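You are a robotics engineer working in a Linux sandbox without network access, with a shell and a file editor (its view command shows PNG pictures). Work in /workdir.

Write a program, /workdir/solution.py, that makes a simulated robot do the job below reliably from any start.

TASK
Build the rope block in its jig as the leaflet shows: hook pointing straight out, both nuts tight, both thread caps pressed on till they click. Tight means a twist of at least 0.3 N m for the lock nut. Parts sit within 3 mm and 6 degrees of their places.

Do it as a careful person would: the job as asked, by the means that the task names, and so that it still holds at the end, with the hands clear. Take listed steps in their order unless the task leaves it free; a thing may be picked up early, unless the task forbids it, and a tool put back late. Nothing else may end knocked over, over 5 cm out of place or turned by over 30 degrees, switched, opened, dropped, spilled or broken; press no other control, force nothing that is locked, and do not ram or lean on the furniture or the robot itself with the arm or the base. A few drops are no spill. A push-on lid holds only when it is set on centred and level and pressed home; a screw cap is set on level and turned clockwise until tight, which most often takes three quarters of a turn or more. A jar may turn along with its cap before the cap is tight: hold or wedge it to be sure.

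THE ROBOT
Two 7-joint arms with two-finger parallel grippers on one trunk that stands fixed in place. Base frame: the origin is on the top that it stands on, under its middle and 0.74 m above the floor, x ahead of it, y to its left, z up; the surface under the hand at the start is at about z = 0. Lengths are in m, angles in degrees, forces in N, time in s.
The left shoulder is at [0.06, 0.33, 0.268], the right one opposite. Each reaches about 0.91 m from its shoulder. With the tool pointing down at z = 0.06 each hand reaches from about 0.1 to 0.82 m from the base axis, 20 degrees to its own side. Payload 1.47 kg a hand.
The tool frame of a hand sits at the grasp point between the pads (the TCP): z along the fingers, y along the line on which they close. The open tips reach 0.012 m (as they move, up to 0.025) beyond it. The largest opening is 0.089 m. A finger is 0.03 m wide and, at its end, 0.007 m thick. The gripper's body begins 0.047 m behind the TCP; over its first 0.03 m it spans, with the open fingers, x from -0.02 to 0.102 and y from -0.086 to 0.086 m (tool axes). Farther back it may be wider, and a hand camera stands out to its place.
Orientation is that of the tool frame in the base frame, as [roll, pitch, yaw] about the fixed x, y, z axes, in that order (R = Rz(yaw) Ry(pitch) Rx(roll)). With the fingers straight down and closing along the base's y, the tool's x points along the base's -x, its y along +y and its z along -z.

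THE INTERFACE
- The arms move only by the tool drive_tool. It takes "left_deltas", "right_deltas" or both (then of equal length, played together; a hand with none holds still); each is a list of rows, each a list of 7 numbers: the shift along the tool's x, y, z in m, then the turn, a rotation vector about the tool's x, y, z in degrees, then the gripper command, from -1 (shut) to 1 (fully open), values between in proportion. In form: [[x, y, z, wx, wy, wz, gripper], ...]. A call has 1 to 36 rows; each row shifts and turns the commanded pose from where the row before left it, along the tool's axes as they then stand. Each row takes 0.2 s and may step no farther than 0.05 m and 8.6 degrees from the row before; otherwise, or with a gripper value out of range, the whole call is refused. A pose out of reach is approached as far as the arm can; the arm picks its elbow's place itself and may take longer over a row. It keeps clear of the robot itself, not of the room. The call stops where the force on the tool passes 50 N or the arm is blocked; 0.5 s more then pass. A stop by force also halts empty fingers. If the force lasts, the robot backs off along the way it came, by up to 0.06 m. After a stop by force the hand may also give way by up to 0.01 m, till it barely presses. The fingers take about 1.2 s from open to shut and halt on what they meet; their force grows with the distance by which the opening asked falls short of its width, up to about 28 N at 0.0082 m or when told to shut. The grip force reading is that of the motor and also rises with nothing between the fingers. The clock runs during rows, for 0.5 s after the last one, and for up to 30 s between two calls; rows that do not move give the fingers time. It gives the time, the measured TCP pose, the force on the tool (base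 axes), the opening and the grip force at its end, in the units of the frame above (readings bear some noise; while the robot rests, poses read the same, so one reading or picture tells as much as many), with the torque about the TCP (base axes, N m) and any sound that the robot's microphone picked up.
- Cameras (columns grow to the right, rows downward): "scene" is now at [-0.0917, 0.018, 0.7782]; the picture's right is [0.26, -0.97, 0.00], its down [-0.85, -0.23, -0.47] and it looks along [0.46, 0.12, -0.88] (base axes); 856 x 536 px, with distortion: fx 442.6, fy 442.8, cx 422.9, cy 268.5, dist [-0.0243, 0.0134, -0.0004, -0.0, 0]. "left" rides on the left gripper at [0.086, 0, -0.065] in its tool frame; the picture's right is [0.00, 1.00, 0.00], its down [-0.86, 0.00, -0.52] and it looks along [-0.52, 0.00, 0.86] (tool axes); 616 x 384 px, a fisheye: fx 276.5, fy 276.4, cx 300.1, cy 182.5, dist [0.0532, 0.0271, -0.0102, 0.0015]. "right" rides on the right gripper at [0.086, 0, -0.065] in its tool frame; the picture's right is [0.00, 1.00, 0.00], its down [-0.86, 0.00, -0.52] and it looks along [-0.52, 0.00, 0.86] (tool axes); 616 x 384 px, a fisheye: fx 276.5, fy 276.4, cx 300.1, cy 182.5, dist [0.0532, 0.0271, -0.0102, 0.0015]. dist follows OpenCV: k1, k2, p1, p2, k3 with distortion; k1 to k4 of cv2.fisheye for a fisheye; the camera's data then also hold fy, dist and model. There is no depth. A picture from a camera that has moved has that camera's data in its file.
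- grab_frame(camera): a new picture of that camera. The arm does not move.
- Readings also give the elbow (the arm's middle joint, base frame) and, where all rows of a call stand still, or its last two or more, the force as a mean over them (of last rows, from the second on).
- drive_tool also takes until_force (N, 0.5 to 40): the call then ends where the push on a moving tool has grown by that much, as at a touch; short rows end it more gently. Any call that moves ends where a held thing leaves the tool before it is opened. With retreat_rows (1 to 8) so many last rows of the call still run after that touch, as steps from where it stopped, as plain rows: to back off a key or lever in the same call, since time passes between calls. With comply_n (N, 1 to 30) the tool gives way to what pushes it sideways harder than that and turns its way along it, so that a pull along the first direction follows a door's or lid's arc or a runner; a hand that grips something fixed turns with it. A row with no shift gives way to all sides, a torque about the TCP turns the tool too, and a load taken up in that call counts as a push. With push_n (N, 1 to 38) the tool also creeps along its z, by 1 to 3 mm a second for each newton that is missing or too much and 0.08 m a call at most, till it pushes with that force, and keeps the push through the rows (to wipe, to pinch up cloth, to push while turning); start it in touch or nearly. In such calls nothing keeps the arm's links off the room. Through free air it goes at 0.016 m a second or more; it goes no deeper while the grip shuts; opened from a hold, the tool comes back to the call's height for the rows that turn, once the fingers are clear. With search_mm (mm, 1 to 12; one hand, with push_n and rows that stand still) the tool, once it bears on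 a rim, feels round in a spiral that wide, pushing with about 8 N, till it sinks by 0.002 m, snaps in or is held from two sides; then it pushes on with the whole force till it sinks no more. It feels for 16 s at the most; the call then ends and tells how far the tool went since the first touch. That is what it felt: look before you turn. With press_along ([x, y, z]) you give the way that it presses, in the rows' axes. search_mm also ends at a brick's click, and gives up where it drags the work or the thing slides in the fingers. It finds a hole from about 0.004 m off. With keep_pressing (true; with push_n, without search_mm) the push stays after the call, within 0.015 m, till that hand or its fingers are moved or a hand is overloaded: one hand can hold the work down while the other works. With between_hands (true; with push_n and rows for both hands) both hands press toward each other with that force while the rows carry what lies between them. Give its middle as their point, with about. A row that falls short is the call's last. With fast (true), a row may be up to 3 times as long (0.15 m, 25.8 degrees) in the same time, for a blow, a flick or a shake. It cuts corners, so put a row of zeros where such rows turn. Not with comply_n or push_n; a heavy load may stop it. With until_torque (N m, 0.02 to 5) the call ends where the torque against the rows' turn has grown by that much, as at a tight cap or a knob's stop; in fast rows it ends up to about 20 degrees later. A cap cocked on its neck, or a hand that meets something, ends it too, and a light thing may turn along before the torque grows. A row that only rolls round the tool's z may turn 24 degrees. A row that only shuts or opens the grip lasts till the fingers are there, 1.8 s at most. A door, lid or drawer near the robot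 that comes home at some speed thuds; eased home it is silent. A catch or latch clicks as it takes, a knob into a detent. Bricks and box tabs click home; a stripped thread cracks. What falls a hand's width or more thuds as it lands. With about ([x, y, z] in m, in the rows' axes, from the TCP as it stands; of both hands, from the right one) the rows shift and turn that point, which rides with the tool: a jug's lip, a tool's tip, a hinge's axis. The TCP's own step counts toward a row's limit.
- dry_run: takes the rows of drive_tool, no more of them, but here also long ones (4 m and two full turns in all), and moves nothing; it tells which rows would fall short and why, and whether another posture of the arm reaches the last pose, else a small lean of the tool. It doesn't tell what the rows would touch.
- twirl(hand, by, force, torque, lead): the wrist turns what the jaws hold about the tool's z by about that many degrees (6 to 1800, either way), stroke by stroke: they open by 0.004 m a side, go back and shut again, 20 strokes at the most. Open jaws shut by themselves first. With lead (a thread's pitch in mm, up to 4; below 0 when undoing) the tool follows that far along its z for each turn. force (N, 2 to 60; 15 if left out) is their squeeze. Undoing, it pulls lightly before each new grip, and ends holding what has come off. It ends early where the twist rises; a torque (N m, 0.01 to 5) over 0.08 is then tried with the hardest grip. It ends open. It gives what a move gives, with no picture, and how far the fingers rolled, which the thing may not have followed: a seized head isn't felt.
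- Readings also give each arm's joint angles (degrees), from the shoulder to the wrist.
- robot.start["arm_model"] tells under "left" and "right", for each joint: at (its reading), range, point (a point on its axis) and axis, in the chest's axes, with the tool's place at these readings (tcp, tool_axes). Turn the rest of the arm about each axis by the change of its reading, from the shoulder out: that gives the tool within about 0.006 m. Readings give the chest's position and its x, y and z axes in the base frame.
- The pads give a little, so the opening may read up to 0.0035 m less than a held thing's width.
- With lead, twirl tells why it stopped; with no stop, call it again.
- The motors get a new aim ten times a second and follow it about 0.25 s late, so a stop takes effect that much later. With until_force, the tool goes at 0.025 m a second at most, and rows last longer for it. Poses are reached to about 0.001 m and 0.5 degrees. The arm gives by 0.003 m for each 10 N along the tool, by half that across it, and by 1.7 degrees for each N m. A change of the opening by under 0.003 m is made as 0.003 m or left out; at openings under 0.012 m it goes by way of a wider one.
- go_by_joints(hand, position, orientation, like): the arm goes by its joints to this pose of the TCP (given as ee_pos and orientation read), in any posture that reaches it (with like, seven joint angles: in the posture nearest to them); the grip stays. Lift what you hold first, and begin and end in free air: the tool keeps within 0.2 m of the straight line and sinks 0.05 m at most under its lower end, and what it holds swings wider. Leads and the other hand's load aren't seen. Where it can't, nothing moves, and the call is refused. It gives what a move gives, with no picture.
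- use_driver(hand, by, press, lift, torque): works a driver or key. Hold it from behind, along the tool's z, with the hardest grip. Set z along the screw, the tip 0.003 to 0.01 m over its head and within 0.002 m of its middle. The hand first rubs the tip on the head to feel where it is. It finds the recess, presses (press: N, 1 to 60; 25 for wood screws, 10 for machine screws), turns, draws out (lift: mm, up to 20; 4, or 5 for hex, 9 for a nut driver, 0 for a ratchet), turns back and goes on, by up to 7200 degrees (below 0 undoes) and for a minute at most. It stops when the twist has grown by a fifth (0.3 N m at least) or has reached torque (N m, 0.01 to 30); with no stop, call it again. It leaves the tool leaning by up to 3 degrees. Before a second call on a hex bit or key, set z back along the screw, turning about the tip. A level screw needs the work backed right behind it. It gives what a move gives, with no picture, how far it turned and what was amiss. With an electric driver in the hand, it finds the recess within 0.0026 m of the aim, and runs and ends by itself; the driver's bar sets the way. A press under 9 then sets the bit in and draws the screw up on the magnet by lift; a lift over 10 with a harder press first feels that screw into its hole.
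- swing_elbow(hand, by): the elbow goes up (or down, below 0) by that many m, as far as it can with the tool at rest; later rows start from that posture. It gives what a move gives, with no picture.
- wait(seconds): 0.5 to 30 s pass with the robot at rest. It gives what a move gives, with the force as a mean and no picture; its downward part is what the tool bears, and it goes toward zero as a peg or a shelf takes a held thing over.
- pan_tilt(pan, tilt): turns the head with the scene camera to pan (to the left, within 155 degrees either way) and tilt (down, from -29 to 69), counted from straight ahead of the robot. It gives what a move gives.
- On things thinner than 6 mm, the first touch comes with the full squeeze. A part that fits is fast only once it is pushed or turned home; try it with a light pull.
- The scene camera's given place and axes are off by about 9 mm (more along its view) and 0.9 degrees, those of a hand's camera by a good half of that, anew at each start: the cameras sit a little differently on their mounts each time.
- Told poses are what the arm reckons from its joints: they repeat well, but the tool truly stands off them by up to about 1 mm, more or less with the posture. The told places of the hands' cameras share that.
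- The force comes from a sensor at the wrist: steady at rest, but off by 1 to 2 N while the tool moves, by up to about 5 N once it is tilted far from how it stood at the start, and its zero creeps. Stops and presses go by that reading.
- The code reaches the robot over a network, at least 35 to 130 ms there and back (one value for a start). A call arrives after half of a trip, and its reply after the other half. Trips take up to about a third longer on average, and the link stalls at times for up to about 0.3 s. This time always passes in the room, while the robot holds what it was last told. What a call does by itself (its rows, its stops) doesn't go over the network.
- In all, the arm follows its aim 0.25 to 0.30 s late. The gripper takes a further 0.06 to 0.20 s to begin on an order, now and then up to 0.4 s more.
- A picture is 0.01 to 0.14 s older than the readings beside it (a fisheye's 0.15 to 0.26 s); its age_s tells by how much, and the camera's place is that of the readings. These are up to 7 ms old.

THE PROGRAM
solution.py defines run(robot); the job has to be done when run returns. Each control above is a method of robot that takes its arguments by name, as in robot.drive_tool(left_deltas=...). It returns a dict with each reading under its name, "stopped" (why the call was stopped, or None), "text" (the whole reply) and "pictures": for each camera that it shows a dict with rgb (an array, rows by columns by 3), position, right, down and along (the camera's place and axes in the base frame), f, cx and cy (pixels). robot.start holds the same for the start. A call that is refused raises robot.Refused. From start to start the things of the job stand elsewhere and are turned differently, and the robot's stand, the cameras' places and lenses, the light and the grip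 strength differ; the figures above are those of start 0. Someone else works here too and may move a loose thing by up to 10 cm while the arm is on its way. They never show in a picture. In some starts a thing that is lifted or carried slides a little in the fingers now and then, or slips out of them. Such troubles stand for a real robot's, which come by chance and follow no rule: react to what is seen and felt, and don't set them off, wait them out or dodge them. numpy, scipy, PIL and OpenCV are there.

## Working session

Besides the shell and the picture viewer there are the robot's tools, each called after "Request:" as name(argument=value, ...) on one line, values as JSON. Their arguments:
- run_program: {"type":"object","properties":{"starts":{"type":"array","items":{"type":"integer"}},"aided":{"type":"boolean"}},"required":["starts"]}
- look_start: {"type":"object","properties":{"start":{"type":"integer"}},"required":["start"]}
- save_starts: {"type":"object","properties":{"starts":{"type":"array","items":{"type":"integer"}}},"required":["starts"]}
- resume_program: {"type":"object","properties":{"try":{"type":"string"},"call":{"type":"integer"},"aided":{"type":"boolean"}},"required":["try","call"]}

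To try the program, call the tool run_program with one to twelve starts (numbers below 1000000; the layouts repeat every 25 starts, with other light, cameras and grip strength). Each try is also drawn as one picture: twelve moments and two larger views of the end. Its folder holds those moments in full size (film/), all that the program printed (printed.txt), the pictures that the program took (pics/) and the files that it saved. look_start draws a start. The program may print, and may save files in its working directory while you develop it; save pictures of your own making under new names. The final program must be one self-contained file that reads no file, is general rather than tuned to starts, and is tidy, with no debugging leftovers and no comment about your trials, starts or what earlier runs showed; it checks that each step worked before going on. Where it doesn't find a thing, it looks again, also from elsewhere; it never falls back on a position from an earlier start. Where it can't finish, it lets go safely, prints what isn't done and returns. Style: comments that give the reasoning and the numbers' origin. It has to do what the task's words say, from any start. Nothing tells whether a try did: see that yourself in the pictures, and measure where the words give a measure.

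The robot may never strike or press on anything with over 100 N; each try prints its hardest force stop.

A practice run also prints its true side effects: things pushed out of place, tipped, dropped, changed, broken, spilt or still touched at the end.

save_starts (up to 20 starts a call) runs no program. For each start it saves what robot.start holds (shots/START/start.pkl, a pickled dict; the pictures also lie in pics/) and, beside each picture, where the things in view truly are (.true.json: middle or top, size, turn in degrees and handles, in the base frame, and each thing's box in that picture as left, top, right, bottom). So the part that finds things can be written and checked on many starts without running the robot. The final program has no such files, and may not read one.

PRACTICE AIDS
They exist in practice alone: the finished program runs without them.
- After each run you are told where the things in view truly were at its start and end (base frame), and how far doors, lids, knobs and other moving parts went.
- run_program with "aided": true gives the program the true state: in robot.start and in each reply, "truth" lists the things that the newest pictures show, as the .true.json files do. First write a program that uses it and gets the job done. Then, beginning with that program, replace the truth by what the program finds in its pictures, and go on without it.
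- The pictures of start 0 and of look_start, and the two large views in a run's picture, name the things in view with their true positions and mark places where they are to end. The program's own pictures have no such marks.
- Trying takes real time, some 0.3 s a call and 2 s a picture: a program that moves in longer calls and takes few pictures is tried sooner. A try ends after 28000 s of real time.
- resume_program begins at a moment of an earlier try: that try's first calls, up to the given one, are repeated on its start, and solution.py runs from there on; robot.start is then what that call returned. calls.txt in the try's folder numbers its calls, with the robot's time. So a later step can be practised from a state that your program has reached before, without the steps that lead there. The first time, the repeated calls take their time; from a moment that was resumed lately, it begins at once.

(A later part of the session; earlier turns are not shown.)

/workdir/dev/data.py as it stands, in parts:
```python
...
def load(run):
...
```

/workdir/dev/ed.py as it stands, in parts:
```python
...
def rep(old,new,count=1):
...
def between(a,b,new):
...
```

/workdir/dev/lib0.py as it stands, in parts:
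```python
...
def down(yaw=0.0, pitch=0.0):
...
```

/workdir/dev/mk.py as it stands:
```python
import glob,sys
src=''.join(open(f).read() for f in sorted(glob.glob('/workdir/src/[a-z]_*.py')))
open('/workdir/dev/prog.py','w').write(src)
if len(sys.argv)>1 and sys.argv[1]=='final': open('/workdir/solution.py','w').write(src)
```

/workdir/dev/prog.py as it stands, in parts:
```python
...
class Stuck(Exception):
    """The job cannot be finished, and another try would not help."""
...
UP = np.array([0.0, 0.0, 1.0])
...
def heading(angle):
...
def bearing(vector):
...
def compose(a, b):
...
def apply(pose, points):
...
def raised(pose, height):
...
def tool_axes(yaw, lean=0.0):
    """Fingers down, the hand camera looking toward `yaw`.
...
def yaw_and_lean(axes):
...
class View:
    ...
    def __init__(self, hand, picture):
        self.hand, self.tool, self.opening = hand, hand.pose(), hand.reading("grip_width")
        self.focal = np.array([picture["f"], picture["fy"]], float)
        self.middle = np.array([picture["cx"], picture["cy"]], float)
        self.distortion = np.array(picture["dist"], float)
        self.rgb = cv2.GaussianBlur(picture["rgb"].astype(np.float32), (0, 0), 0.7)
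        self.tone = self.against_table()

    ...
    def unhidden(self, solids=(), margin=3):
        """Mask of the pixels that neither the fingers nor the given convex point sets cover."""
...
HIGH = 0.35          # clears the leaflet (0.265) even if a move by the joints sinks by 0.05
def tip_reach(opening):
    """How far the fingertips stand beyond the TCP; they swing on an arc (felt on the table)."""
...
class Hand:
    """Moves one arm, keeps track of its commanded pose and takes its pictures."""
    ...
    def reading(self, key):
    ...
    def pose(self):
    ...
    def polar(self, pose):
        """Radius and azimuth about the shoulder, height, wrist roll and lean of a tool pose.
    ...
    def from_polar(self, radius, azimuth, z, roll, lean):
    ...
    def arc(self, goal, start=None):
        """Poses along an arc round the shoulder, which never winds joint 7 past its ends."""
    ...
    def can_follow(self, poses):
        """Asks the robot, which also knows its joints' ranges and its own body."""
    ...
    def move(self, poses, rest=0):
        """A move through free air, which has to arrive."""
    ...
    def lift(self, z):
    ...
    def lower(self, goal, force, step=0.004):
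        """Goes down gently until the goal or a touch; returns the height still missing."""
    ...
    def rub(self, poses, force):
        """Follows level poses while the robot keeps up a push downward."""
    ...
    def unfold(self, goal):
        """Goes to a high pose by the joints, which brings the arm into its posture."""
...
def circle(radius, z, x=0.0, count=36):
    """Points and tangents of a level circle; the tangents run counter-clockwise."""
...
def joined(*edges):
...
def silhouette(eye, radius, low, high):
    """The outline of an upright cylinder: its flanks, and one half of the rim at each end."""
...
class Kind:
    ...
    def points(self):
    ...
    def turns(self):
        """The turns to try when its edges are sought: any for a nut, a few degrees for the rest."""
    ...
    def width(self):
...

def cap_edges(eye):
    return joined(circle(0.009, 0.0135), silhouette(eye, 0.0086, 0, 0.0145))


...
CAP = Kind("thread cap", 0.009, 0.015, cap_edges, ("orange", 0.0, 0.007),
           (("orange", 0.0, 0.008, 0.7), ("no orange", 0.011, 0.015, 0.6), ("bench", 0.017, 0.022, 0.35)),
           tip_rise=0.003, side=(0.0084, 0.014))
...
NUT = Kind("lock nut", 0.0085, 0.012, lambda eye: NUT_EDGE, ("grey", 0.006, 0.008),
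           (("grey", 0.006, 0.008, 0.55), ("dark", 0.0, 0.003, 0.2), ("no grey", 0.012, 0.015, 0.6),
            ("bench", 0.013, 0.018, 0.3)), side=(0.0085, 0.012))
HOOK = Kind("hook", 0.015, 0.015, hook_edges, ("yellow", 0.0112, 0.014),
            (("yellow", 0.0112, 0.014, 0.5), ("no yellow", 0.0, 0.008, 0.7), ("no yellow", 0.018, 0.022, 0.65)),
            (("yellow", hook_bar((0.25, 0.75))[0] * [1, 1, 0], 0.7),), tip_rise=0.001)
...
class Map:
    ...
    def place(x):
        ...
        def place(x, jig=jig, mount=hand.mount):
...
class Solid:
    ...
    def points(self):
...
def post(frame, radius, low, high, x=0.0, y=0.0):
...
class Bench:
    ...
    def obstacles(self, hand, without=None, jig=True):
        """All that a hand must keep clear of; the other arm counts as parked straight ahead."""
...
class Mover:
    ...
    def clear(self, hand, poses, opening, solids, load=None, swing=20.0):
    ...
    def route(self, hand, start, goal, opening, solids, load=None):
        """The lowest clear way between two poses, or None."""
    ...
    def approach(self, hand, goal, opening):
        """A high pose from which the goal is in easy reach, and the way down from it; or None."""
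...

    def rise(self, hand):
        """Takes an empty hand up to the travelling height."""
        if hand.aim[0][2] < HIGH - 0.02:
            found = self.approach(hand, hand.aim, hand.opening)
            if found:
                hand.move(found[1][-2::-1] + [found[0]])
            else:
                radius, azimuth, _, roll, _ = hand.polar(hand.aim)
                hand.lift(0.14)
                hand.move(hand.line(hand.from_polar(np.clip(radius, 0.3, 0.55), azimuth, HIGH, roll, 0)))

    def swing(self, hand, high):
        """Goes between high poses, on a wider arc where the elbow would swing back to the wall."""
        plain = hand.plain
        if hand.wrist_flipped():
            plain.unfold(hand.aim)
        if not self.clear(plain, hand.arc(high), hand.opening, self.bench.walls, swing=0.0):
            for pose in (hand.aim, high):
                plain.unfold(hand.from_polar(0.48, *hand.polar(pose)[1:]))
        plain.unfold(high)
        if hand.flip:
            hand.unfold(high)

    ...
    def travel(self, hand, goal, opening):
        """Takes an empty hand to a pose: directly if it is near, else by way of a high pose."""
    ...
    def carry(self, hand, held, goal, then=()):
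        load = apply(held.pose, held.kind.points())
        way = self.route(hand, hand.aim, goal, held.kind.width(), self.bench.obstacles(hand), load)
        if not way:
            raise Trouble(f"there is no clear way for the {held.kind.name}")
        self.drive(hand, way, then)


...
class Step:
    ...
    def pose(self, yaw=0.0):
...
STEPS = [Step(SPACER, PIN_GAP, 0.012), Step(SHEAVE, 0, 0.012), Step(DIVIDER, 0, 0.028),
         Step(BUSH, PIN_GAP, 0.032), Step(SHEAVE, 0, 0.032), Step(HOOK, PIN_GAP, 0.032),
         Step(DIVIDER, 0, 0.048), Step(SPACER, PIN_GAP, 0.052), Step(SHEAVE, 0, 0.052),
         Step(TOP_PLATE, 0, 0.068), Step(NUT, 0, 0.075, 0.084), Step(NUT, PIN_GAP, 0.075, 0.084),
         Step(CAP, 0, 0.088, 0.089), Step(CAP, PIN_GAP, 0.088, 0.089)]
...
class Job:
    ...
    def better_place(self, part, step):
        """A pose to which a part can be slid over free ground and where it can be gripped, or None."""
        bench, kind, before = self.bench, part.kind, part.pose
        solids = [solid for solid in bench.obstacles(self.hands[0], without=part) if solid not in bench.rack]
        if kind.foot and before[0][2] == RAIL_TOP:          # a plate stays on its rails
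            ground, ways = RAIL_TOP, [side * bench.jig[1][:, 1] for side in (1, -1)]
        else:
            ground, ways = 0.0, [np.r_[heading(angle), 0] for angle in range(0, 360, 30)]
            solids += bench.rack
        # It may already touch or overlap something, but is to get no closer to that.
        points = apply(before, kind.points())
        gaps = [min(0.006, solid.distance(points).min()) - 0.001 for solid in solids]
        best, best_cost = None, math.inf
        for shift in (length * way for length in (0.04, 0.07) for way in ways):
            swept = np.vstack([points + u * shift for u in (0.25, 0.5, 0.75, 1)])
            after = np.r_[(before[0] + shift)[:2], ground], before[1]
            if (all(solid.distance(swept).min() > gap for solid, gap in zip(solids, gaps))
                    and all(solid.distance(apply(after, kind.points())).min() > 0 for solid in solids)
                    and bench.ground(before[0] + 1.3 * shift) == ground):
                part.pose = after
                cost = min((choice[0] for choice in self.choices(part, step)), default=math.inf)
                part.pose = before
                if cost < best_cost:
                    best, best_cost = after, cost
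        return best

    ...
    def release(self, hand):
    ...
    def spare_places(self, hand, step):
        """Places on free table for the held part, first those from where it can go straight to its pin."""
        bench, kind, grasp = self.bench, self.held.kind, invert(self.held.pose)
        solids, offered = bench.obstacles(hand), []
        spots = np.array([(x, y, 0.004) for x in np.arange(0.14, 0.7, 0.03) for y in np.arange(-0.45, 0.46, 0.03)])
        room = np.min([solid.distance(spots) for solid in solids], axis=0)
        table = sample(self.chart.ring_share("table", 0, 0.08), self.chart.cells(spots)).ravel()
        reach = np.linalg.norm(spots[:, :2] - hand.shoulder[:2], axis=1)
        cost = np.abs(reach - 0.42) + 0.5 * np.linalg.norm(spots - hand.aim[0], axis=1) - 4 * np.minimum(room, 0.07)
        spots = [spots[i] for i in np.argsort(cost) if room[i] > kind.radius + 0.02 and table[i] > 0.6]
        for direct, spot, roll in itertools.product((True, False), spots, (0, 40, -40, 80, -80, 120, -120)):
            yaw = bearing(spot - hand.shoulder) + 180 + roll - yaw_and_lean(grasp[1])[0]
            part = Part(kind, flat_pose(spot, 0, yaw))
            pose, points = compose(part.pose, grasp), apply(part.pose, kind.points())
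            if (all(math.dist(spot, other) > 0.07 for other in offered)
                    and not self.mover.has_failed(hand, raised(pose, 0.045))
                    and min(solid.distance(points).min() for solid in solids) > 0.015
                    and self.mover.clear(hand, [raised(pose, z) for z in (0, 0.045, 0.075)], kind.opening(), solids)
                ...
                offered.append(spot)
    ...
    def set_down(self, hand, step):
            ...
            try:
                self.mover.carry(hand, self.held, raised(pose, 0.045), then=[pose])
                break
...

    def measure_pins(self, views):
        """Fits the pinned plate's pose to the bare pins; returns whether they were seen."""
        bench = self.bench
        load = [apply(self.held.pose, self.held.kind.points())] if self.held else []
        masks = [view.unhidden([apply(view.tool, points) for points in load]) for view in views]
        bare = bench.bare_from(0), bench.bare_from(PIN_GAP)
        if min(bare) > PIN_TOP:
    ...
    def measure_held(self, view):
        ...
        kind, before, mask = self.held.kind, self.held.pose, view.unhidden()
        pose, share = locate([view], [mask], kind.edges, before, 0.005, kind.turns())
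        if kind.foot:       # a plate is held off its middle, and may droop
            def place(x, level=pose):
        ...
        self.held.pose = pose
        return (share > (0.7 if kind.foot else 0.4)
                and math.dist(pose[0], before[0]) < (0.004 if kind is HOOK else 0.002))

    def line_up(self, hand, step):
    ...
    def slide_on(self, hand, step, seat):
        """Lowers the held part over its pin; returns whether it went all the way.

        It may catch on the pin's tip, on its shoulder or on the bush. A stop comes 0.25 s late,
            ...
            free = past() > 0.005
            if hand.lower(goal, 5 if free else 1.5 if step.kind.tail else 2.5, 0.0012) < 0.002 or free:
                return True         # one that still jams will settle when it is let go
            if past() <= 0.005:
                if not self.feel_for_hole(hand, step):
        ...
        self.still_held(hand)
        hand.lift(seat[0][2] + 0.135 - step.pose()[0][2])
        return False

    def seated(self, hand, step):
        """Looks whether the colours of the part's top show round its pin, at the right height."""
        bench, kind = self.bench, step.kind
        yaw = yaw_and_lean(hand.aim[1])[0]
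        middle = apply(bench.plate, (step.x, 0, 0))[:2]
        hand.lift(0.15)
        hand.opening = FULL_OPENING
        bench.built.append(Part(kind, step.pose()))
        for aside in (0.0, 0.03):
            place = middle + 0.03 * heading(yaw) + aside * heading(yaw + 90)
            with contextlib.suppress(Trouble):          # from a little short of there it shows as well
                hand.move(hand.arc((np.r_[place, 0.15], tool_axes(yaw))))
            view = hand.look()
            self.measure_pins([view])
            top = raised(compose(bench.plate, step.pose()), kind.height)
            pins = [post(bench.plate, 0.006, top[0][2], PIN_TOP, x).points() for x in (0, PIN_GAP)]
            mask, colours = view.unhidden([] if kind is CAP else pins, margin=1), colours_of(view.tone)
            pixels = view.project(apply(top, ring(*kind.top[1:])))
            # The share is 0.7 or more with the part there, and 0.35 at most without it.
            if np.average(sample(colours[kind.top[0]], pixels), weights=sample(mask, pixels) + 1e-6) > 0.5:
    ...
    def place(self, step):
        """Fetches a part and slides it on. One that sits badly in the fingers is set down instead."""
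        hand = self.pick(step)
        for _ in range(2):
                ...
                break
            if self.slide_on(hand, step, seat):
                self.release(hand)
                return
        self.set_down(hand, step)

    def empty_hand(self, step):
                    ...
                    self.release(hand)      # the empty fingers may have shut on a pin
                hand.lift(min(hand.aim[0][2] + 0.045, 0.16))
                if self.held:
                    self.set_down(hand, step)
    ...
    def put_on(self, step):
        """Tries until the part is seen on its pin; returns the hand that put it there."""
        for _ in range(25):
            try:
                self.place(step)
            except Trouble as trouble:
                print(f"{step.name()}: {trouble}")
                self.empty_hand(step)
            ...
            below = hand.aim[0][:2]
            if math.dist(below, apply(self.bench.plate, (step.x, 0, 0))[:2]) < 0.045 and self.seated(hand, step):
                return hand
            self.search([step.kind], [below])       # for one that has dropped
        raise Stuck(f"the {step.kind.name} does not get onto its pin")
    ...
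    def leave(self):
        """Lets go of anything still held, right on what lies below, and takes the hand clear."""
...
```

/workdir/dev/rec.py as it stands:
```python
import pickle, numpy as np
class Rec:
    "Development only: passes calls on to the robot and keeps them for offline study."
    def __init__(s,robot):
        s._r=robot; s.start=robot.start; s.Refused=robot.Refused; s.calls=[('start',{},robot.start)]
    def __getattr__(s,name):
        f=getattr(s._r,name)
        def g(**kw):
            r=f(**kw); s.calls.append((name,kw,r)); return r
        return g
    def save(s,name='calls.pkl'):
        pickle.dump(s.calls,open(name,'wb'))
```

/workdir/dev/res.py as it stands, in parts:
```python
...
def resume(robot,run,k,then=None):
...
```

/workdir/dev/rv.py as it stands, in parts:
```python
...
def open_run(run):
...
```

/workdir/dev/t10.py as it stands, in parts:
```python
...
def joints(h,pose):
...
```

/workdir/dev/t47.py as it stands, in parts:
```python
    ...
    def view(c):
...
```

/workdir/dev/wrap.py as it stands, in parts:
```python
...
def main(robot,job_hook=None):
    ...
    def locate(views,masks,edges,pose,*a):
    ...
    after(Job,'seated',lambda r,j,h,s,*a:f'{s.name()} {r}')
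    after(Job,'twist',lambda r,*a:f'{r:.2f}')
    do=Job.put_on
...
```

```bash
cd /workdir && sed -n 630,640p runs/038_start516/calls.txt | cut -c1-100; cat > solution.py <<'E'
import sys; sys.path.insert(0,'/workdir/dev')
from prog import *
import pickle
def run(robot):
    st=pickle.load(open('/workdir/runs/038_start516/calls.pkl','rb'))[0][2]
    now=robot.start
    class R:
        start=st
        def __getattr__(s,k): return getattr(robot,k)
    h=Hand(R(),'right'); h.reply=now; h.aim=h.pose(); h.opening=0.031
    def show(t): print(t,h.reading('ee_pos'),h.reading('joint angles'),h.reading('elbow'),h.reply['stopped'])
    def tests():
        r,a,z,roll,lean=h.polar(h.aim)
        for name,g in dict(up=(r,a,z+.1,roll,lean),out=(r+.1,a,z+.02,roll,lean),outup=(r+.1,a,z+.08,roll,lean),inn=(r-.1,a,z+.02,roll,lean),right=(r,a,z+.02,roll,0),rightup=(r,a,z+.08,roll,0),az=(r,a-20,z+.02,roll,lean),high=(.45,a-20,.35,roll,0)).items():
            print(name,h.can_follow(h.arc(h.from_polar(*g))),end='; ')
        print()
    show('start'); tests()
    h.reply=robot.swing_elbow(hand='right',by=0.1); show('swing up'); print(h.reply['text'][-300:]); h.aim=h.pose(); tests()
    h.reply=robot.swing_elbow(hand='right',by=-0.03); show('swing down'); h.aim=h.pose(); tests()
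E

```

```text
630 1104.4 s drive_tool
631 1105.4 s drive_tool
632 1106.2 s drive_tool
633 1107.0 s drive_tool
634 1107.9 s drive_tool
635 1108.7 s drive_tool
636 1110.0 s drive_tool
637 1110.8 s drive_tool
638 1111.6 s drive_tool
639 1112.5 s drive_tool
640 1113.3 s drive_tool
```

Request:
resume_program(try="038_start516", call=631)

```text
start 516: the program ran to its end; ended at 1110 s after 26 calls; force stops 0; side effects: none; picture: runs/039_start516/film.png
truly, at the start (base frame, m): rope sheave middle [0.497, -0.116, 0.008], turned -147.0 degrees; rope sheave middle [0.237, 0.1, 0.008], turned 128.0 degrees; rope sheave middle [0.156, -0.257, 0.008], turned -130.0 degrees; divider plate middle [0.725, -0.061, 0.016], turned 1.0 degrees; black spacer middle [0.467, -0.185, 0.008], turned -95.0 degrees; divider plate middle [0.725, 0.047, 0.016], turned -2.0 degrees; black spacer middle [0.316, 0.067, 0.008], turned -63.0 degrees; top cheek plate middle [0.725, 0.128, 0.017], turned -3.0 degrees; brass hook bush middle [0.305, -0.139, 0.008], turned 87.0 degrees; lifting hook middle [0.065, 0.115, 0.008], turned 136.0 degrees; lock nut middle [0.393, 0.136, 0.006], turned 91.0 degrees; thread cap middle [0.258, -0.027, 0.008], turned 75.0 degrees; lock nut middle [0.161, 0.253, 0.006], turned -150.0 degrees; thread cap middle [0.62, 0.025, 0.008], turned 176.0 degrees; block leaflet middle [0.508, 0.336, 0.133], turned -4.0 degrees; pinned cheek plate middle [0.446, 0.0, 0.051], turned 0.0 degrees
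truly, at the end (base frame, m): rope sheave middle [0.43, 0.001, 0.02], turned 179.0 degrees; rope sheave middle [0.431, 0.001, 0.04], turned 50.0 degrees; rope sheave middle [0.431, 0.001, 0.06], turned -163.0 degrees; divider plate middle [0.447, 0.0, 0.03], turned -3.0 degrees; black spacer middle [0.476, -0.002, 0.02], turned -120.0 degrees; divider plate middle [0.446, 0.0, 0.05], turned -3.0 degrees; black spacer middle [0.477, -0.001, 0.06], turned -125.0 degrees; top cheek plate middle [0.447, 0.0, 0.071], turned -3.0 degrees; brass hook bush middle [0.477, -0.002, 0.04], turned 64.0 degrees; lifting hook middle [0.511, -0.003, 0.04], turned -3.0 degrees; lock nut middle [0.43, 0.001, 0.081], turned 35.0 degrees; thread cap middle [0.258, -0.027, 0.008], turned 75.0 degrees; lock nut middle [0.14, 0.091, 0.006], turned 169.0 degrees; thread cap middle [0.62, 0.025, 0.008], turned 176.0 degrees; block leaflet middle [0.508, 0.336, 0.133], turned -4.0 degrees; pinned cheek plate middle [0.446, 0.0, 0.051], turned -3.0 degrees
start [0.1352, 0.0622, 0.0738] [175.9, 4.9, -93.3, 148.9, 168.5, 9.0, -162.7] [0.0421, -0.276, 0.5598] None
up False; out True; outup True; inn False; right True; rightup False; az True; high False; 
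swing up [0.1353, 0.0623, 0.0739] [175.8, 4.9, -93.2, 148.9, 168.5, 9.1, -162.7] [0.0421, -0.276, 0.5598] None

right_gripper_force: 0.1
right_joint angles: [175.8, 4.9, -93.2, 148.9, 168.5, 9.1, -162.7]
right_elbow: [0.0421, -0.276, 0.5598]
right hand out of reach, approached as far as the arm can: row 1
chest position: [-0.0001, 0.0001, 0.268]
chest axes: [[1.0, 0.0, 0.0], [0.0, 1.0, 0.0], [0.0, 0.0, 1.0]]
up False; out True; outup True; inn False; right True; rightup False; az True; high False; 
swing down [0.1353, 0.0623, 0.0739] [175.8, 4.9, -93.2, 148.9, 168.5, 9.1, -162.7] [0.0421, -0.276, 0.5598] None
up False; out True; outup True; inn False; right True; rightup False; az True; high False;
```

```bash
cd /workdir && cat src/f_bench.py | sed -n 1,125p; cat src/a_head.py | sed -n 1,30p
```

```text
# --------------------------------------------------------------------------
# What stands where, and how far a hand stays from it
# --------------------------------------------------------------------------

class Solid:
    """A box, given by its ranges in a frame and widened by `radius`; a line so becomes a cylinder."""

    def __init__(self, frame, x, y, z, radius=0.0):
        ranges = np.array([x, y, z], float)
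        self.pose = apply(frame, ranges.mean(1)), frame[1]
        self.half, self.radius = np.ptp(ranges, axis=1) / 2, radius
        self.extent = np.abs(frame[1]) @ (self.half + [radius, radius, 0])     # along the base's axes

    def distance(self, points):
        q = np.abs((points - self.pose[0]) @ self.pose[1]) - self.half
        x, y, z = q.T
        aside = np.hypot(np.maximum(x, 0), np.maximum(y, 0)) + np.minimum(np.maximum(x, y), 0) - self.radius
        return np.hypot(np.maximum(aside, 0), np.maximum(z, 0)) + np.minimum(np.maximum(aside, z), 0)

    def points(self):
        box = box_points(-self.half, self.half, 0.06)
        return apply(self.pose, (box[:, None] + circle(self.radius, 0, count=10)[0]).reshape(-1, 3))


def post(frame, radius, low, high, x=0.0, y=0.0):
    return Solid(frame, (x, x), (y, y), (low, high), radius)


@dataclass(eq=False)
class Part:
    kind: Kind
    pose: tuple
    score: float = 1.0          # how well its colours match
    stray: bool = False         # whether it was found by the looser tests for a fallen part
    tilt: int = 0               # 90 if it lies on its side, 180 for a cap upside down
    misses: int = 0             # grips that have failed on it

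    def offset(self, other):
        """How far the farthest bit of it lies from the same bit of another part."""
        spots = [(x, y, 0) for x, y, _ in self.kind.discs()]
        return np.linalg.norm(apply(self.pose, spots) - apply(other.pose, spots), axis=1).max()

    def solids(self):
        return [post(self.pose, radius, 0, self.kind.height, x, y) for x, y, radius in self.kind.discs()]


@functools.cache
def hand_points(opening):
    """The surface of the fingers, and that of the hand above them with its camera and wrist."""
    boxes = finger_boxes(opening)
    links = min(0.086, opening / 2 + 0.05)
    body = [((-0.02, -links, -0.09), (0.02, links, -0.047)), ((0.02, -0.025, -0.10), (0.11, 0.025, -0.047)),
            ((-0.04, -0.055, -0.18), (0.04, 0.055, -0.085))]
    return (np.vstack([box_points(*box, 0.005) for box in boxes[:4]]),
            np.vstack([*(box_points(*box, 0.008) for box in boxes[4:] + body),
                       *(circle(0.05, z, count=16)[0] for z in np.arange(-0.29, -0.17, 0.02))]))


class Bench:
    """Everything on the table. Places in the jig are given in the frame of the pinned plate."""

    def __init__(self, hands):
        self.hands = hands
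        self.origin = flat_pose((0, 0), 0)
        self.robot = [post(self.origin, 0.05, 0, 0.02), post(self.origin, 0.04, 0, 0.7)]     # the mast
        for hand in hands:
            self.robot += [post(self.origin, 0.065, 0, 0.02, *hand.shoulder[:2]),
                           post(self.origin, 0.052, 0, 0.2, *hand.shoulder[:2]),
                           post(self.origin, 0.07, 0.2, 0.35, *hand.shoulder[:2])]
        # The robot keeps its hands out of a wider collar round each column than the column itself.
        self.collars = [post(self.origin, 0.097, 0.055, 0.1, *hand.shoulder[:2]) for hand in hands]
        self.leaflet, self.walls, self.rack, self.spanner = [], [], [], []
        self.jig = None         # the pinned plate's pose as it lay at first, square in its pocket
        self.plate = None       # the same now; it has 1 mm and 3 degrees of play
        self.loose, self.built = [], []
        self.refuted = []       # finds whose edges were not there when seen from close by

    def set_leaflet(self, pose):
        """The leaflet leans on a foot 0.193 m deep. It stands at the back of the table, so
        the wall is taken to begin 0.04 m behind it, though not within the arms' own bulk."""
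        self.leaflet = [Solid(compose(pose, (np.zeros(3), turn("x", 63))), (-0.21, 0.21), (0, 0.297), (-0.006, 0)),
                        Solid(pose, (-0.21, 0.21), (0, 0.193), (0, 0.008)),
                        Solid(pose, (-0.17, 0.17), (0.1, 0.193), (0, 0.2))]
        yaw = bearing(pose[1][:, 0])
        room = flat_pose((0, 0), 0, yaw + wrap(bearing(self.jig[1][:, 0]) - yaw, 90))
        behind = max(*(apply(pose, [(-0.21, 0.233, 0), (0.21, 0.233, 0)]) @ room[1][:, 1]),
                     *(hand.shoulder @ room[1][:, 1] + 0.13 for hand in self.hands))
        self.walls = [Solid(room, (-2, 2), (behind, behind + 1), (0, 2))]

    def set_rack(self):
        """The rack's rails lie under the plates, 0.012 m to the small end's side of their main holes."""
        holes = apply(invert(self.jig), [part.pose[0] for part in self.loose if part.kind.foot])
        if len(holes):
            x = np.median(holes[:, 0]) + 0.012
            self.rack = [Solid(self.jig, (x - 0.03, x + 0.03), (holes[:, 1].min() - 0.05, holes[:, 1].max() + 0.05),
                               (0, RAIL_TOP - 0.003))]

    def set_spanner(self, blue):
        """The spanner stands in a small block, its blue handle 0.085 m long and on top."""
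        middle = blue.mean(0)
        frame = flat_pose(middle, 0, bearing(np.linalg.svd(blue - middle, full_matrices=False)[2][0]))
        self.spanner = [Solid(frame, (-0.038, 0.038), (0, 0), (0.083, 0.102), 0.011),
                        post(frame, 0.015, 0, 0.09), Solid(frame, (-0.024, 0.024), (-0.024, 0.024), (0, 0.03))]

    def board(self):
        """The jig's board, and the block on which the hook rests."""
        return [Solid(self.jig, (-0.052, 0.128), (-0.051, 0.051), (0, JIG_TOP)),
                Solid(self.jig, (0.094, 0.128), (-0.041, 0.041), (0, 0.032))]

    def pins(self):
        return [post(self.plate, 0.006, 0, PIN_TOP, x) for x in (0, PIN_GAP)]

    def stack(self):
        parts = [Part(part.kind, compose(self.plate, part.pose)) for part in self.built]
        return self.pins() + [solid for part in parts for solid in part.solids()]

    def bare_from(self, x):
        """The height above which the pin at `x` is bare."""
        return max([JIG_TOP] + [part.pose[0][2] + part.kind.height for part in self.built
                                if part.pose[0][0] == x or part.kind.foot])

    def screens(self):
        """Point sets of all that stands tall and so hides the table."""
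import contextlib
import copy
import functools
import itertools
import math
from dataclasses import dataclass

import cv2
import numpy as np
from scipy.ndimage import map_coordinates
from scipy.optimize import least_squares
from scipy.spatial.transform import Rotation


class Trouble(Exception):
    """A step did not work out; the message says what was seen or felt."""


class Stuck(Exception):
    """The job cannot be finished, and another try would not help."""


# --------------------------------------------------------------------------
# Frames. A pose is a pair (place, axes) of a 3-vector and a 3 x 3 matrix.
# --------------------------------------------------------------------------

UP = np.array([0.0, 0.0, 1.0])


def wrap(angle, period=360.0):
```

```bash
cd /workdir && cp -r src /tmp/src_before_040 && cat > /tmp/e1.py <<'E'
import sys; sys.path.insert(0,'/workdir/dev')
from ed import *
between('    def rise(self, hand):','    def swing(self, hand, high):','''    def climb(self, hand, held=None):
        """Gains some height: straight up, or aslant if a joint is at its end, or else by the joints."""
        radius, azimuth, z, roll, lean = hand.polar(hand.aim)
        solids, load = self.bench.obstacles(hand), held and held.points()
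        for gain, out, ahead, upright in itertools.product((0.045, 0.02), (0, 0.08, -0.08), (0, 0.25), (0, 0.5)):
            way = hand.arc(hand.from_polar(radius + out, azimuth * (1 - ahead), z + gain, roll, lean * (1 - upright)))
            aslant = out or ahead or upright
            if (not aslant or self.clear(hand, way, hand.opening, solids, load)) and hand.can_follow(way):
                hand.move(way)
                return
        hand.plain.unfold(hand.from_polar(np.clip(radius, 0.3, 0.55), np.clip(azimuth, -60, 60), HIGH, roll, 0))

    def rise(self, hand):
        """Takes an empty hand up to the travelling height."""
        while hand.aim[0][2] < HIGH - 0.02:
            found = self.approach(hand, hand.aim, hand.opening)
            way = found and found[1][-2::-1] + [found[0]]
            if way and hand.can_follow(way):
                hand.move(way)
            else:
                self.climb(hand)

''')
rep('''    def solids(self):
        return [post(self.pose, radius''','''    def points(self):
        return apply(self.pose, self.kind.points())

    def solids(self):
        return [post(self.pose, radius''')
rep('''        load = apply(held.pose, held.kind.points())
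        way = self.route(hand, hand.aim, goal, held.kind.width(), self.bench.obstacles(hand), load)
''','''        way = self.route(hand, hand.aim, goal, held.kind.width(), self.bench.obstacles(hand), held.points())
''')
rep('''        points = apply(before, kind.points())
''','''        points = part.points()
''')
rep("pose, points = compose(part.pose, grasp), apply(part.pose, kind.points())","pose, points = compose(part.pose, grasp), part.points()")
rep('''        load = [apply(self.held.pose, self.held.kind.points())] if self.held else []
        masks = [view.unhidden([apply(view.tool, points) for points in load]) for view in views]
''','''        masks = [view.unhidden([apply(view.tool, self.held.points())] if self.held else []) for view in views]
''')
rep('''                hand.lift(min(hand.aim[0][2] + 0.045, 0.16))
''','''                if hand.aim[0][2] < 0.14:
                    self.mover.climb(hand, self.held)
''')
rep('''        reach = np.linalg.norm(spots[:, :2] - hand.shoulder[:2], axis=1)
        cost = np.abs(reach - 0.42) + 0.5 * np.linalg.norm(spots - hand.aim[0], axis=1) - 4 * np.minimum(room, 0.07)
''','''        # The arm is most at ease with its wrist, 0.25 m behind the TCP, about 0.42 m ahead.
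        reach = np.linalg.norm(spots[:, :2] - hand.shoulder[:2], axis=1)
        wrist = reach + 0.25 * math.sin(math.radians(yaw_and_lean(grasp[1])[1]))
        cost = (np.abs(wrist - 0.42) + np.maximum(0.25 - spots[:, 0], 0)
                + 0.5 * np.linalg.norm(spots - hand.aim[0], axis=1) - 4 * np.minimum(room, 0.07))
''')
rep("raised(pose, 0.045), then=[pose])","raised(pose, 0.045), then=[pose, raised(pose, 0.075)])")
# held fits
rep('''        pose, share = locate([view], [mask], kind.edges, before, 0.005, kind.turns())
''','''        pose, share = locate([view], [mask], cap_rim if kind is CAP else kind.edges, before, 0.005, kind.turns())
''')
rep('''        return (share > (0.7 if kind.foot else 0.4)
                and math.dist(pose[0], before[0]) < (0.004 if kind is HOOK else 0.002))
''','''        # A firm grip shifts a part by 1 mm at most. A tilted plate or hook fits its edges poorly.
        return share > (0.7 if kind.foot else 0.58 if kind.tail else 0.4) and math.dist(pose[0], before[0]) < 0.002
''')
rep('''def cap_edges(eye):
    return joined(circle(0.009, 0.0135), silhouette(eye, 0.0086, 0, 0.0145))
''','''def cap_rim(_eye):
    """All that shows of a cap between the fingers."""
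    return circle(0.009, 0.0135)


def cap_edges(eye):
    return joined(cap_rim(eye), silhouette(eye, 0.0086, 0, 0.0145))
''')
# tamping
rep('''            if hand.lower(goal, 5 if free else 1.5 if step.kind.tail else 2.5, 0.0012) < 0.002 or free:
                return True         # one that still jams will settle when it is let go
''','''            missing = hand.lower(goal, 5 if free else 1.5 if step.kind.tail else 2.5, 0.0012)
            if missing < 0.002 or free:
                return missing
''')
rep('''        """Lowers the held part over its pin; returns whether it went all the way.
''','''        """Lowers the held part over its pin; returns the height still missing, or None if it does not go on.
''')
rep('''        hand.lift(seat[0][2] + 0.135 - step.pose()[0][2])
        return False
''','''        hand.lift(seat[0][2] + 0.135 - step.pose()[0][2])
        return None

    def tamp(self, hand, step):
        """Pushes down on a part with the fingertips astride its pin; returns whether it is low enough.

        A little rubbing frees one that has jammed askew or lies on the pin's shoulder.
        """
        opening, top = 0.015, compose(self.bench.plate, raised(step.pose(), step.kind.height))
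        goals = [(top[0] + tip_reach(opening) * UP, tool_axes(bearing(top[1][:, 0]) + yaw)) for yaw in (0, 180)]
        for goal in sorted(goals, key=lambda pose: abs(hand.polar(pose)[3])):
            with contextlib.suppress(Trouble):
                hand.lift(0.14)
                self.mover.travel(hand, raised(goal, 0.14 - goal[0][2]), opening)
                for force in (5, 10, 20, 30):
                    if hand.lower(goal, force) < 0.0025:
                        return True
                    circuit = (0.0008 * heading(angle) for angle in range(0, 540, 60))
                    hand.rub([(goal[0] + [*shift, 0], goal[1]) for shift in (*circuit, (0, 0))], force)
                break
        return False
''')
rep('''        """Fetches a part and slides it on. One that sits badly in the fingers is set down instead."""
''','''        """Fetches a part and slides it on; returns whether it was felt to go all the way down.

        One that sits badly in the fingers is set down instead.
        """
''')
rep('''            if self.slide_on(hand, step, seat):
                self.release(hand)
                return
        self.set_down(hand, step)
''','''            missing = self.slide_on(hand, step, seat)
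            if missing is not None:
                self.release(hand)
                return missing < 0.0025
        self.set_down(hand, step)
        return False
''')
rep('''        for _ in range(25):
            try:
                self.place(step)
''','''        for _ in range(25):
            low = step.kind in (NUT, CAP)       # these are driven home and checked afterwards
            try:
                low |= self.place(step)
''')
rep('''            if math.dist(below, apply(self.bench.plate, (step.x, 0, 0))[:2]) < 0.045 and self.seated(hand, step):
                return hand
''','''            if math.dist(below, apply(self.bench.plate, (step.x, 0, 0))[:2]) < 0.045:
                low = low or self.tamp(hand, step)
                if self.seated(hand, step):
                    if low or self.tamp(hand, step):
                        return hand
                    raise Stuck(f"the {step.kind.name} jams on its pin")
''')
E
python3 /tmp/e1.py && python3 dev/mk.py && grep -n "kind.points()" src/*.py && sed -i "s/    after(Job,'twist'/    after(Job,'tamp',lambda r,*a:f'{r}')\n    after(Mover,'climb',lambda r,m,h,*a:f'{pol(h,h.aim)}')\n    after(Job,'twist'/" dev/wrap.py && python3 dev/res.py 038_start719; cd dev; python3 res.py 038_start719;  python3 res.py 038_start516
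```

```text
src/e_find.py:88:        around = np.vstack([part.kind.points(), circle(part.kind.radius + 0.015, 0)[0]])
src/f_bench.py:46:        return apply(self.pose, self.kind.points())
src/h_job.py:253:                    and all(solid.distance(apply(after, kind.points())).min() > 0 for solid in solids)
[(0, 'space', 104), (1, 'sheav', 133), (2, 'divid', 178), (3, 'brass', 208), (4, 'sheav', 239), (5, 'hook', 267), (6, 'divid', 328), (7, 'space', 373), (8, 'sheav', 429), (9, 'top p', 457)]
[(0, 'space', 104), (1, 'sheav', 133), (2, 'divid', 178), (3, 'brass', 208), (4, 'sheav', 239), (5, 'hook', 267), (6, 'divid', 328), (7, 'space', 373), (8, 'sheav', 429), (9, 'top p', 457)]
[(0, 'space', 104), (1, 'sheav', 132), (2, 'divid', 160), (3, 'brass', 226), (4, 'sheav', 269), (5, 'hook', 297), (6, 'divid', 325), (7, 'space', 434), (8, 'sheav', 460), (9, 'top p', 509), (10, 'lock ', 541), (11, 'lock ', 600)]
```

```bash
cd /workdir && cat > solution.py <<'E'
import sys; sys.path.insert(0,'/workdir/dev')
import res, prog
from prog import *
def run(robot):
    def then(j):
        for h in j.hands: h.aim=h.pose(); h.opening=h.reading('grip_width')
        h=j.hands[0]; j.mover.active=h
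        import pickle
        fits,state=pickle.load(open('/workdir/runs/038_start719/fits.pkl','rb'))
        j.bench.plate=[f for f in fits if f['who']=='measure_pins' and f['calls'][0]<300][-1]['pose']
        j.bench.loose=[p for p in j.bench.loose if p.kind is not HOOK]
        j.tamp(h,STEPS[5]); j.seated(h,STEPS[5]); j.steps=STEPS[6:]
        for k in (6,7,8,9):
            hand=j.put_on(STEPS[k]); j.tamp(hand,STEPS[k]); j.steps=STEPS[k+1:]
        j.leave()
    res.resume(robot,'038_start719',5,then)
E

```

```text
(no output)
```

Request:
resume_program(try="038_start719", call=324, aided=true)

```text
start 719: the program ran to its end; ended at 1484 s after 951 calls; force stops 0; side effects: none; picture: runs/040_start719/film.png
truly, at the start (base frame, m): rope sheave middle [0.28, 0.417, 0.008], turned 75.0 degrees; rope sheave middle [0.134, 0.112, 0.008], turned -157.0 degrees; rope sheave middle [0.319, 0.295, 0.008], turned 153.0 degrees; divider plate middle [0.2, -0.273, 0.016], turned -90.0 degrees; black spacer middle [0.338, 0.078, 0.008], turned 48.0 degrees; divider plate middle [0.29, -0.273, 0.016], turned -90.0 degrees; black spacer middle [0.152, 0.256, 0.008], turned 96.0 degrees; top cheek plate middle [0.38, -0.273, 0.017], turned -90.0 degrees; brass hook bush middle [0.485, 0.099, 0.008], turned 142.0 degrees; lifting hook middle [0.453, 0.192, 0.008], turned -51.0 degrees; lock nut middle [0.236, -0.163, 0.006], turned -50.0 degrees; thread cap middle [0.445, 0.008, 0.008], turned -2.0 degrees; lock nut middle [0.321, -0.131, 0.006], turned -65.0 degrees; thread cap middle [0.328, 0.01, 0.008], turned 43.0 degrees; pinned cheek plate middle [0.25, 0.004, 0.051], turned -90.0 degrees; block leaflet middle [0.621, 0.07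, 0.133], turned -89.0 degrees
truly, at the end (base frame, m): rope sheave middle [0.25, 0.019, 0.04], turned -29.0 degrees; rope sheave middle [0.25, 0.019, 0.06], turned -171.0 degrees; rope sheave middle [0.25, 0.019, 0.02], turned 79.0 degrees; divider plate middle [0.251, 0.003, 0.051], turned -89.0 degrees; black spacer middle [0.251, -0.027, 0.02], turned -21.0 degrees; divider plate middle [0.25, 0.003, 0.03], turned -89.0 degrees; black spacer middle [0.251, -0.027, 0.061], turned 54.0 degrees; top cheek plate middle [0.381, -0.248, 0.018], turned -108.0 degrees; lifting hook middle [0.25, -0.062, 0.041], turned -95.0 degrees; lock nut middle [0.236, -0.163, 0.006], turned -50.0 degrees; thread cap middle [0.445, 0.008, 0.008], turned -2.0 degrees; lock nut middle [0.321, -0.131, 0.006], turned -65.0 degrees; thread cap middle [0.328, 0.01, 0.008], turned 43.0 degrees; blue box spanner middle [0.28, -0.4, 0.054], turned 0.0 degrees; pinned cheek plate middle [0.25, 0.003, 0.051], turned -89.0 degrees; block leaflet middle [0.621, 0.07, 0.133], turned -89.0 degrees
in do2
    return do(j,step)
  File "/workdir/dev/prog.py", line 1992, in put_on
    raise Stuck(f"the {step.kind.name} does not get onto its pin")
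prog.Stuck: the top plate does not get onto its pin
```

```bash
cd /workdir && head -95 runs/040_start719/log.txt | cut -c1-150; grep -c . runs/040_start719/log.txt
```

```text
[4 524s] lower 10.4 F[-0.6, 0.0, 0.4] M[0.04, -0.04, 0.0]
[6 528s] lower 9.6 F[-0.4, -0.2, -0.7] M[0.05, -0.05, -0.01]
[8 532s] lower 1.6 F[-2.3, 6.6, 15.3] M[0.29, 0.0, 0.0]
[8 532s] tamp True
[13 537s]    fit measure_pins [0.85 0.73] 0.1 q 0.81
[13 537s] seated hook on the hook pin at 32 mm True
[13 537s] ===== divider plate on the main pin at 48 mm
[21 548s]    fit measure [0.98 2.56] -0.9 q 1.0
[24 554s] lower 13.4 F[3.0, 0.8, -0.8] M[-0.12, 0.46, 0.0]
[26 561s] drag divider plate [ 0.267 -0.256  0.014] True
[26 561s] choose divider plate [ 0.267 -0.256] right [22, 20, 4, 71, 0]
[33 571s]    fit measure [-0.63  3.58] -1.0 q 1.0
[36 576s] lower -0.1 F[0.1, 0.3, 0.5] M[-0.03, 0.02, 0.02]
[37 577s] grip 58.0
[46 586s]    fit measure_held [ 0.54 -0.04] -0.3 q 0.98
[46 586s]    fit measure_pins [ 0.15 -0.43] 0.1 q 0.83
[49 595s] lower 24.6 F[0.2, 0.2, -0.5] M[-0.01, 0.02, 0.02]
[50 597s] feel_for_hole True
[52 602s] lower 5.9 F[0.0, 0.4, -0.8] M[-0.04, 0.0, 0.01]
[53 603s] lower 0.4 F[0.1, 0.3, -0.6] M[-0.04, 0.03, 0.01]
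[58 609s]    fit measure_pins [-0.02 -0.09] 0.3 q 0.91
[58 609s] seated divider plate on the main pin at 48 mm True
[61 616s] lower 0.7 F[-0.1, 0.1, 1.6] M[-0.06, 0.04, 0.0]
[61 616s] tamp True
[61 616s] ===== spacer on the hook pin at 52 mm
[61 616s] choose spacer [0.155 0.255] left [12, -38, 3, -7, 20]
[63 618s] climb [40, 61, 12, 30, 0]
[71 629s]    fit measure [-3.21  1.25] -0.0 q 0.97
[71 629s] choose spacer [0.152 0.256] left1 [12, -39, 3, -6, 20]
[80 646s]    fit measure [ 0.07 -0.56] -0.0 q 0.96
[83 651s] lower 0.1 F[-0.6, 0.0, -0.6] M[0.03, -0.05, -0.02]
[84 653s] grip 21.6
[88 660s] lower 0.4 F[-0.7, -0.3, -0.7] M[0.07, -0.06, -0.03]
[91 664s] set_down [0.35 0.18 0.  ]
[91 664s] choose spacer [0.35 0.18] left [33, -27, 3, 0, 0]
[100 682s]    fit measure [0.13 0.09] 0.0 q 0.96
[103 687s] lower 0.0 F[-0.4, 0.0, -0.5] M[0.01, -0.05, 0.0]
[104 689s] grip 21.6
[113 697s]    fit measure_held [0.43 0.44] -0.0 q 0.69
[113 697s]    fit measure_pins [-0.43  0.3 ] -0.0 q 0.84
[117 711s] lower 0.5 F[-0.4, 0.0, 0.4] M[0.03, -0.06, 0.01]
[122 716s]    fit measure_pins [0.09 0.09] -0.1 q 0.86
[122 716s] seated spacer on the hook pin at 52 mm True
[125 722s] lower 0.4 F[-0.7, 0.0, 2.0] M[0.02, -0.04, 0.0]
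[125 722s] tamp True
[125 722s] ===== sheave on the main pin at 52 mm
[125 722s] choose sheave [0.134 0.112] left [23, -71, 2, -4, 0]
[127 724s] climb [40, -62, 14, -27, 0]
[134 733s]    fit measure [ 0.64 -0.11] 0.0 q 0.83
[137 738s] lower -0.1 F[-0.3, -0.3, -0.3] M[0.06, -0.03, 0.01]
[138 740s] grip 55.5
[147 747s]    fit measure_held [0.32 0.2 ] -0.0 q 0.67
[147 747s]    fit measure_pins [ 0.04 -0.25] 0.1 q 0.87
[151 761s] lower -0.3 F[-0.2, -0.3, -2.1] M[0.04, -0.02, 0.01]
[156 767s]    fit measure_pins [0.03 0.11] -0.2 q 0.73
[156 767s] seated sheave on the main pin at 52 mm True
[159 772s] lower 0.1 F[-0.5, 0.5, 0.7] M[0.02, -0.02, -0.01]
[159 772s] tamp True
[159 772s] ===== top plate on the main pin at 68 mm
[159 772s] choose top plate [ 0.38  -0.257] right [33, 13, 4, 77, 0]
[161 774s] climb [36, -59, 14, -31, 0]
[169 785s]    fit measure [-0.34 -0.01] 0.1 q 0.99
[172 790s] lower 0.7 F[0.2, 0.3, 0.3] M[-0.04, 0.03, 0.01]
[173 792s] grip 58.0
[176 795s] !! top plate on the main pin at 68 mm: the right arm did not arrive: stopped in row 5 (right hand): the held thing left the tool; the comma
[179 798s] climb [35, 26, 16, 65, 0]
[183 802s] look_at [ 0.38 -0.18] True
[183 802s] drag top plate [ 0.384 -0.236  0.   ] False
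[187 806s] look_at [ 0.38 -0.24] True
[187 806s] drag top plate [ 0.382 -0.235  0.   ] False
[191 810s] look_at [ 0.38 -0.24] True
[191 810s] drag top plate [ 0.383 -0.235  0.   ] False
[195 813s] look_at [ 0.38 -0.24] True
[195 813s] drag top plate [ 0.383 -0.235  0.   ] False
[199 817s] look_at [ 0.38 -0.24] True
[199 817s] drag top plate [ 0.383 -0.235  0.   ] False
[203 820s] look_at [ 0.38 -0.24] True
[203 820s] drag top plate [ 0.383 -0.235  0.   ] False
[207 824s] look_at [ 0.38 -0.24] True
[207 824s] drag top plate [ 0.383 -0.235  0.   ] False
[211 828s] look_at [ 0.38 -0.24] True
[211 828s] drag top plate [ 0.383 -0.235  0.   ] False
[215 831s] look_at [ 0.38 -0.24] True
[215 831s] !! top plate on the main pin at 68 mm: no hand can get at a top plate
[215 831s] drag top plate [ 0.383 -0.235  0.   ] False
[219 835s] look_at [ 0.38 -0.24] True
[219 835s] drag top plate [ 0.383 -0.235  0.   ] False
[223 838s] look_at [ 0.38 -0.24] True
[223 838s] drag top plate [ 0.383 -0.235  0.   ] False
[227 842s] look_at [ 0.38 -0.24] True
[227 842s] drag top plate [ 0.383 -0.235  0.   ] False
[231 845s] look_at [ 0.38 -0.24] True
[231 845s] drag top plate [ 0.383 -0.235  0.   ] False
[235 849s] look_at [ 0.38 -0.24] True
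[235 849s] drag top plate [ 0.383 -0.235  0.   ] False
490
```

```bash
cd /workdir && sed -n 125,226p src/f_bench.py; cd dev; python3 - <<'E'
from rv import *
d,calls,fits,state=open_run('040_start719')
ims=[]
for c in (169,183,187):
    r=calls[c][2]; ims.append(list(r['pictures'].values())[0]['rgb'])
    for t in r['truth']:
        if 'top cheek' in t['name']: print(c,{a:b for a,b in t.items() if a!='box'})
cv2.imwrite('/tmp/m_a.png',cv2.resize(np.vstack([np.hstack(ims[:2]),np.hstack([ims[2],cv2.resize(ims[2][96:288,154:462],None,fx=2,fy=2)])]),None,fx=1.2,fy=1.2)[...,::-1])
E
```

```text
                                if part.pose[0][0] == x or part.kind.foot])

    def screens(self):
        """Point sets of all that stands tall and so hides the table."""
        solids = self.robot + self.leaflet + self.spanner + (self.stack() if self.built else [])
        return [points[points[:, 2] < 0.3] for points in (solid.points() for solid in solids)]

    def fixed(self):
        return self.robot + self.leaflet + self.walls + self.spanner + self.rack

    def obstacles(self, hand, without=None, jig=True):
        """All that a hand must keep clear of; the other arm counts as parked straight ahead."""
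        other = next(h for h in self.hands if h is not hand.plain)
        parked = flat_pose(other.shoulder, 0)
        solids = self.fixed() + self.collars + [Solid(parked, (-0.2, 0.41), (-0.085, 0.085), (0.33, 0.8)),
                                                post(parked, 0.125, 0.39, 0.8, -0.03)]      # its upper arm
        if jig:
            solids += self.board() + self.stack()
        return solids + [solid for part in self.loose if part is not without for solid in part.solids()]

    def clearance(self, hand, pose, opening, solids, load=None, swing=20.0):
        """The gap, up to 0.02 m, that is left beyond the margins; negative if there is none.

        The margins are 1 mm at the fingers, 4 mm at the hand and its load, and the links' own
        thickness along the forearm. Driven by its tool, the arm lets its elbow wander aside.
        """
        if not hand.reaches(pose):
            return -1.0
        fingers, body = hand_points(round(opening, 3))
        points = apply(pose, np.vstack([fingers, body] + ([] if load is None else [load])))
        margins = np.where(np.arange(len(points)) < len(fingers), 0.001, 0.004)
        gap = min(0.02, points[len(fingers):len(fingers) + len(body), 2].min() - 0.006)
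        lowest, highest = points.min(0) - 0.025, points.max(0) + 0.025
        for solid in solids:
            low, high = solid.pose[0] - solid.extent, solid.pose[0] + solid.extent
            if (low < highest).all() and (high > lowest).all():
                near = points[:, 2] < high[2] + 0.025
                gap = (solid.distance(points[near]) - margins[near]).min(initial=gap)
        for side in (-swing, swing):
            forearm = np.linspace(*hand.arm(pose, side), 6)
            for solid in self.leaflet + self.walls:
                gap = min(gap, (solid.distance(forearm) - np.linspace(0.055, 0.11, 6)).min())
        return gap

    def lying(self, kind):
        return [part for part in self.loose if part.kind is kind]

    def ground(self, place):
        """The height of what lies under a place: the rack's rails, the jig's board or the table."""
        spot = np.array([[*place[:2], 0.004]])
        for solids, height in ((self.rack, RAIL_TOP), (self.board(), JIG_TOP)):
            if any(solid.distance(spot)[0] < 0 for solid in solids):
                return height
        return 0.0

    def may_lie(self, part):
        """Whether a find can be a loose part at all.

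        The dark gaps between the table's edge and the wall look much like spacers, and the
        hub of a sheave like a bush. Only a part that has fallen can be on the jig's board.
        """
        kind, spot = part.kind, np.array([[*part.pose[0][:2], 0.004]])
        solids = self.robot + self.leaflet + self.spanner
        if part.stray:
            for other in [Part(PINNED_PLATE, self.plate), *(self.loose if kind.side else self.lying(kind))]:
                solids += Part(other.kind, raised(other.pose, -other.pose[0][2])).solids()
        else:
            solids += self.board() + ([] if kind.foot else self.rack)
        return (all(solid.distance(spot)[0] > 0.004 for solid in solids)
                and all(wall.distance(spot)[0] > 0.06 for wall in self.walls)
                and sum(other.kind is kind and other.offset(part) < 0.01 for other in self.refuted) < 2)

    def finds(self, chart, kind, stray=False):
        """The parts of a kind that a map shows, the clearest first.

        By the stray's tests a small part scores 0.88 or more, and a sheave's dark flank up to 0.8.
        """
        found = [Part(kind, pose, score, stray) for score, pose in chart.find(kind, stray)
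                 if score > ((0.83 if kind.side else 0.62) if stray else 0.7 if kind.tail else 0.75)]
        for part in found if self.rack else ():
            z = self.ground(part.pose[0])
            part.pose[0][:] = *chart.true_place(part.pose[0][:2], z + kind.height), z
        return list(filter(self.may_lie, found))

    def notice(self, chart, kinds, sure=()):
        """Brings the list of loose parts up to date with what a map shows.

        Colours place a part only to some millimetres, so one that is found about where it
        was known to be keeps its place. Nor do they count against parts that are `sure`.
        """
        taken = [(apply(part.pose, (x, y, 0))[:2], radius) for part in sure for x, y, radius in part.kind.discs()]
        for kind in kinds:
            found = [part for part in self.finds(chart, kind)
                     if all(math.dist(part.pose[0][:2], xy) > radius + 0.006 for xy, radius in taken)]
            for part in self.lying(kind):
                same = next((new for new in found if new.offset(part) < 0.008), None)
                if same:
                    part.score = max(part.score, same.score)
                    found.remove(same)
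                elif part not in sure and (chart.shows(part) and not part.stray or any(
                        math.dist(new.pose[0], part.pose[0]) < 2 * kind.radius for new in found)):
                    self.loose.remove(part)
169 {'name': 'top cheek plate', 'centre': [0.38, -0.273, 0.017], 'size': [0.09, 0.058, 0.006], 'yaw': -90.0, 'tilt': 0, 'foot_top_z': [0.014, 0.02]}
183 {'name': 'top cheek plate', 'centre': [0.381, -0.248, 0.018], 'size': [0.09, 0.058, 0.006], 'yaw': -108.0, 'tilt': 20, 'foot_top_z': [-0.002, 0.038]}
187 {'name': 'top cheek plate', 'centre': [0.381, -0.248, 0.018], 'size': [0.09, 0.058, 0.006], 'yaw': -108.0, 'tilt': 20, 'foot_top_z': [-0.002, 0.038]}
```

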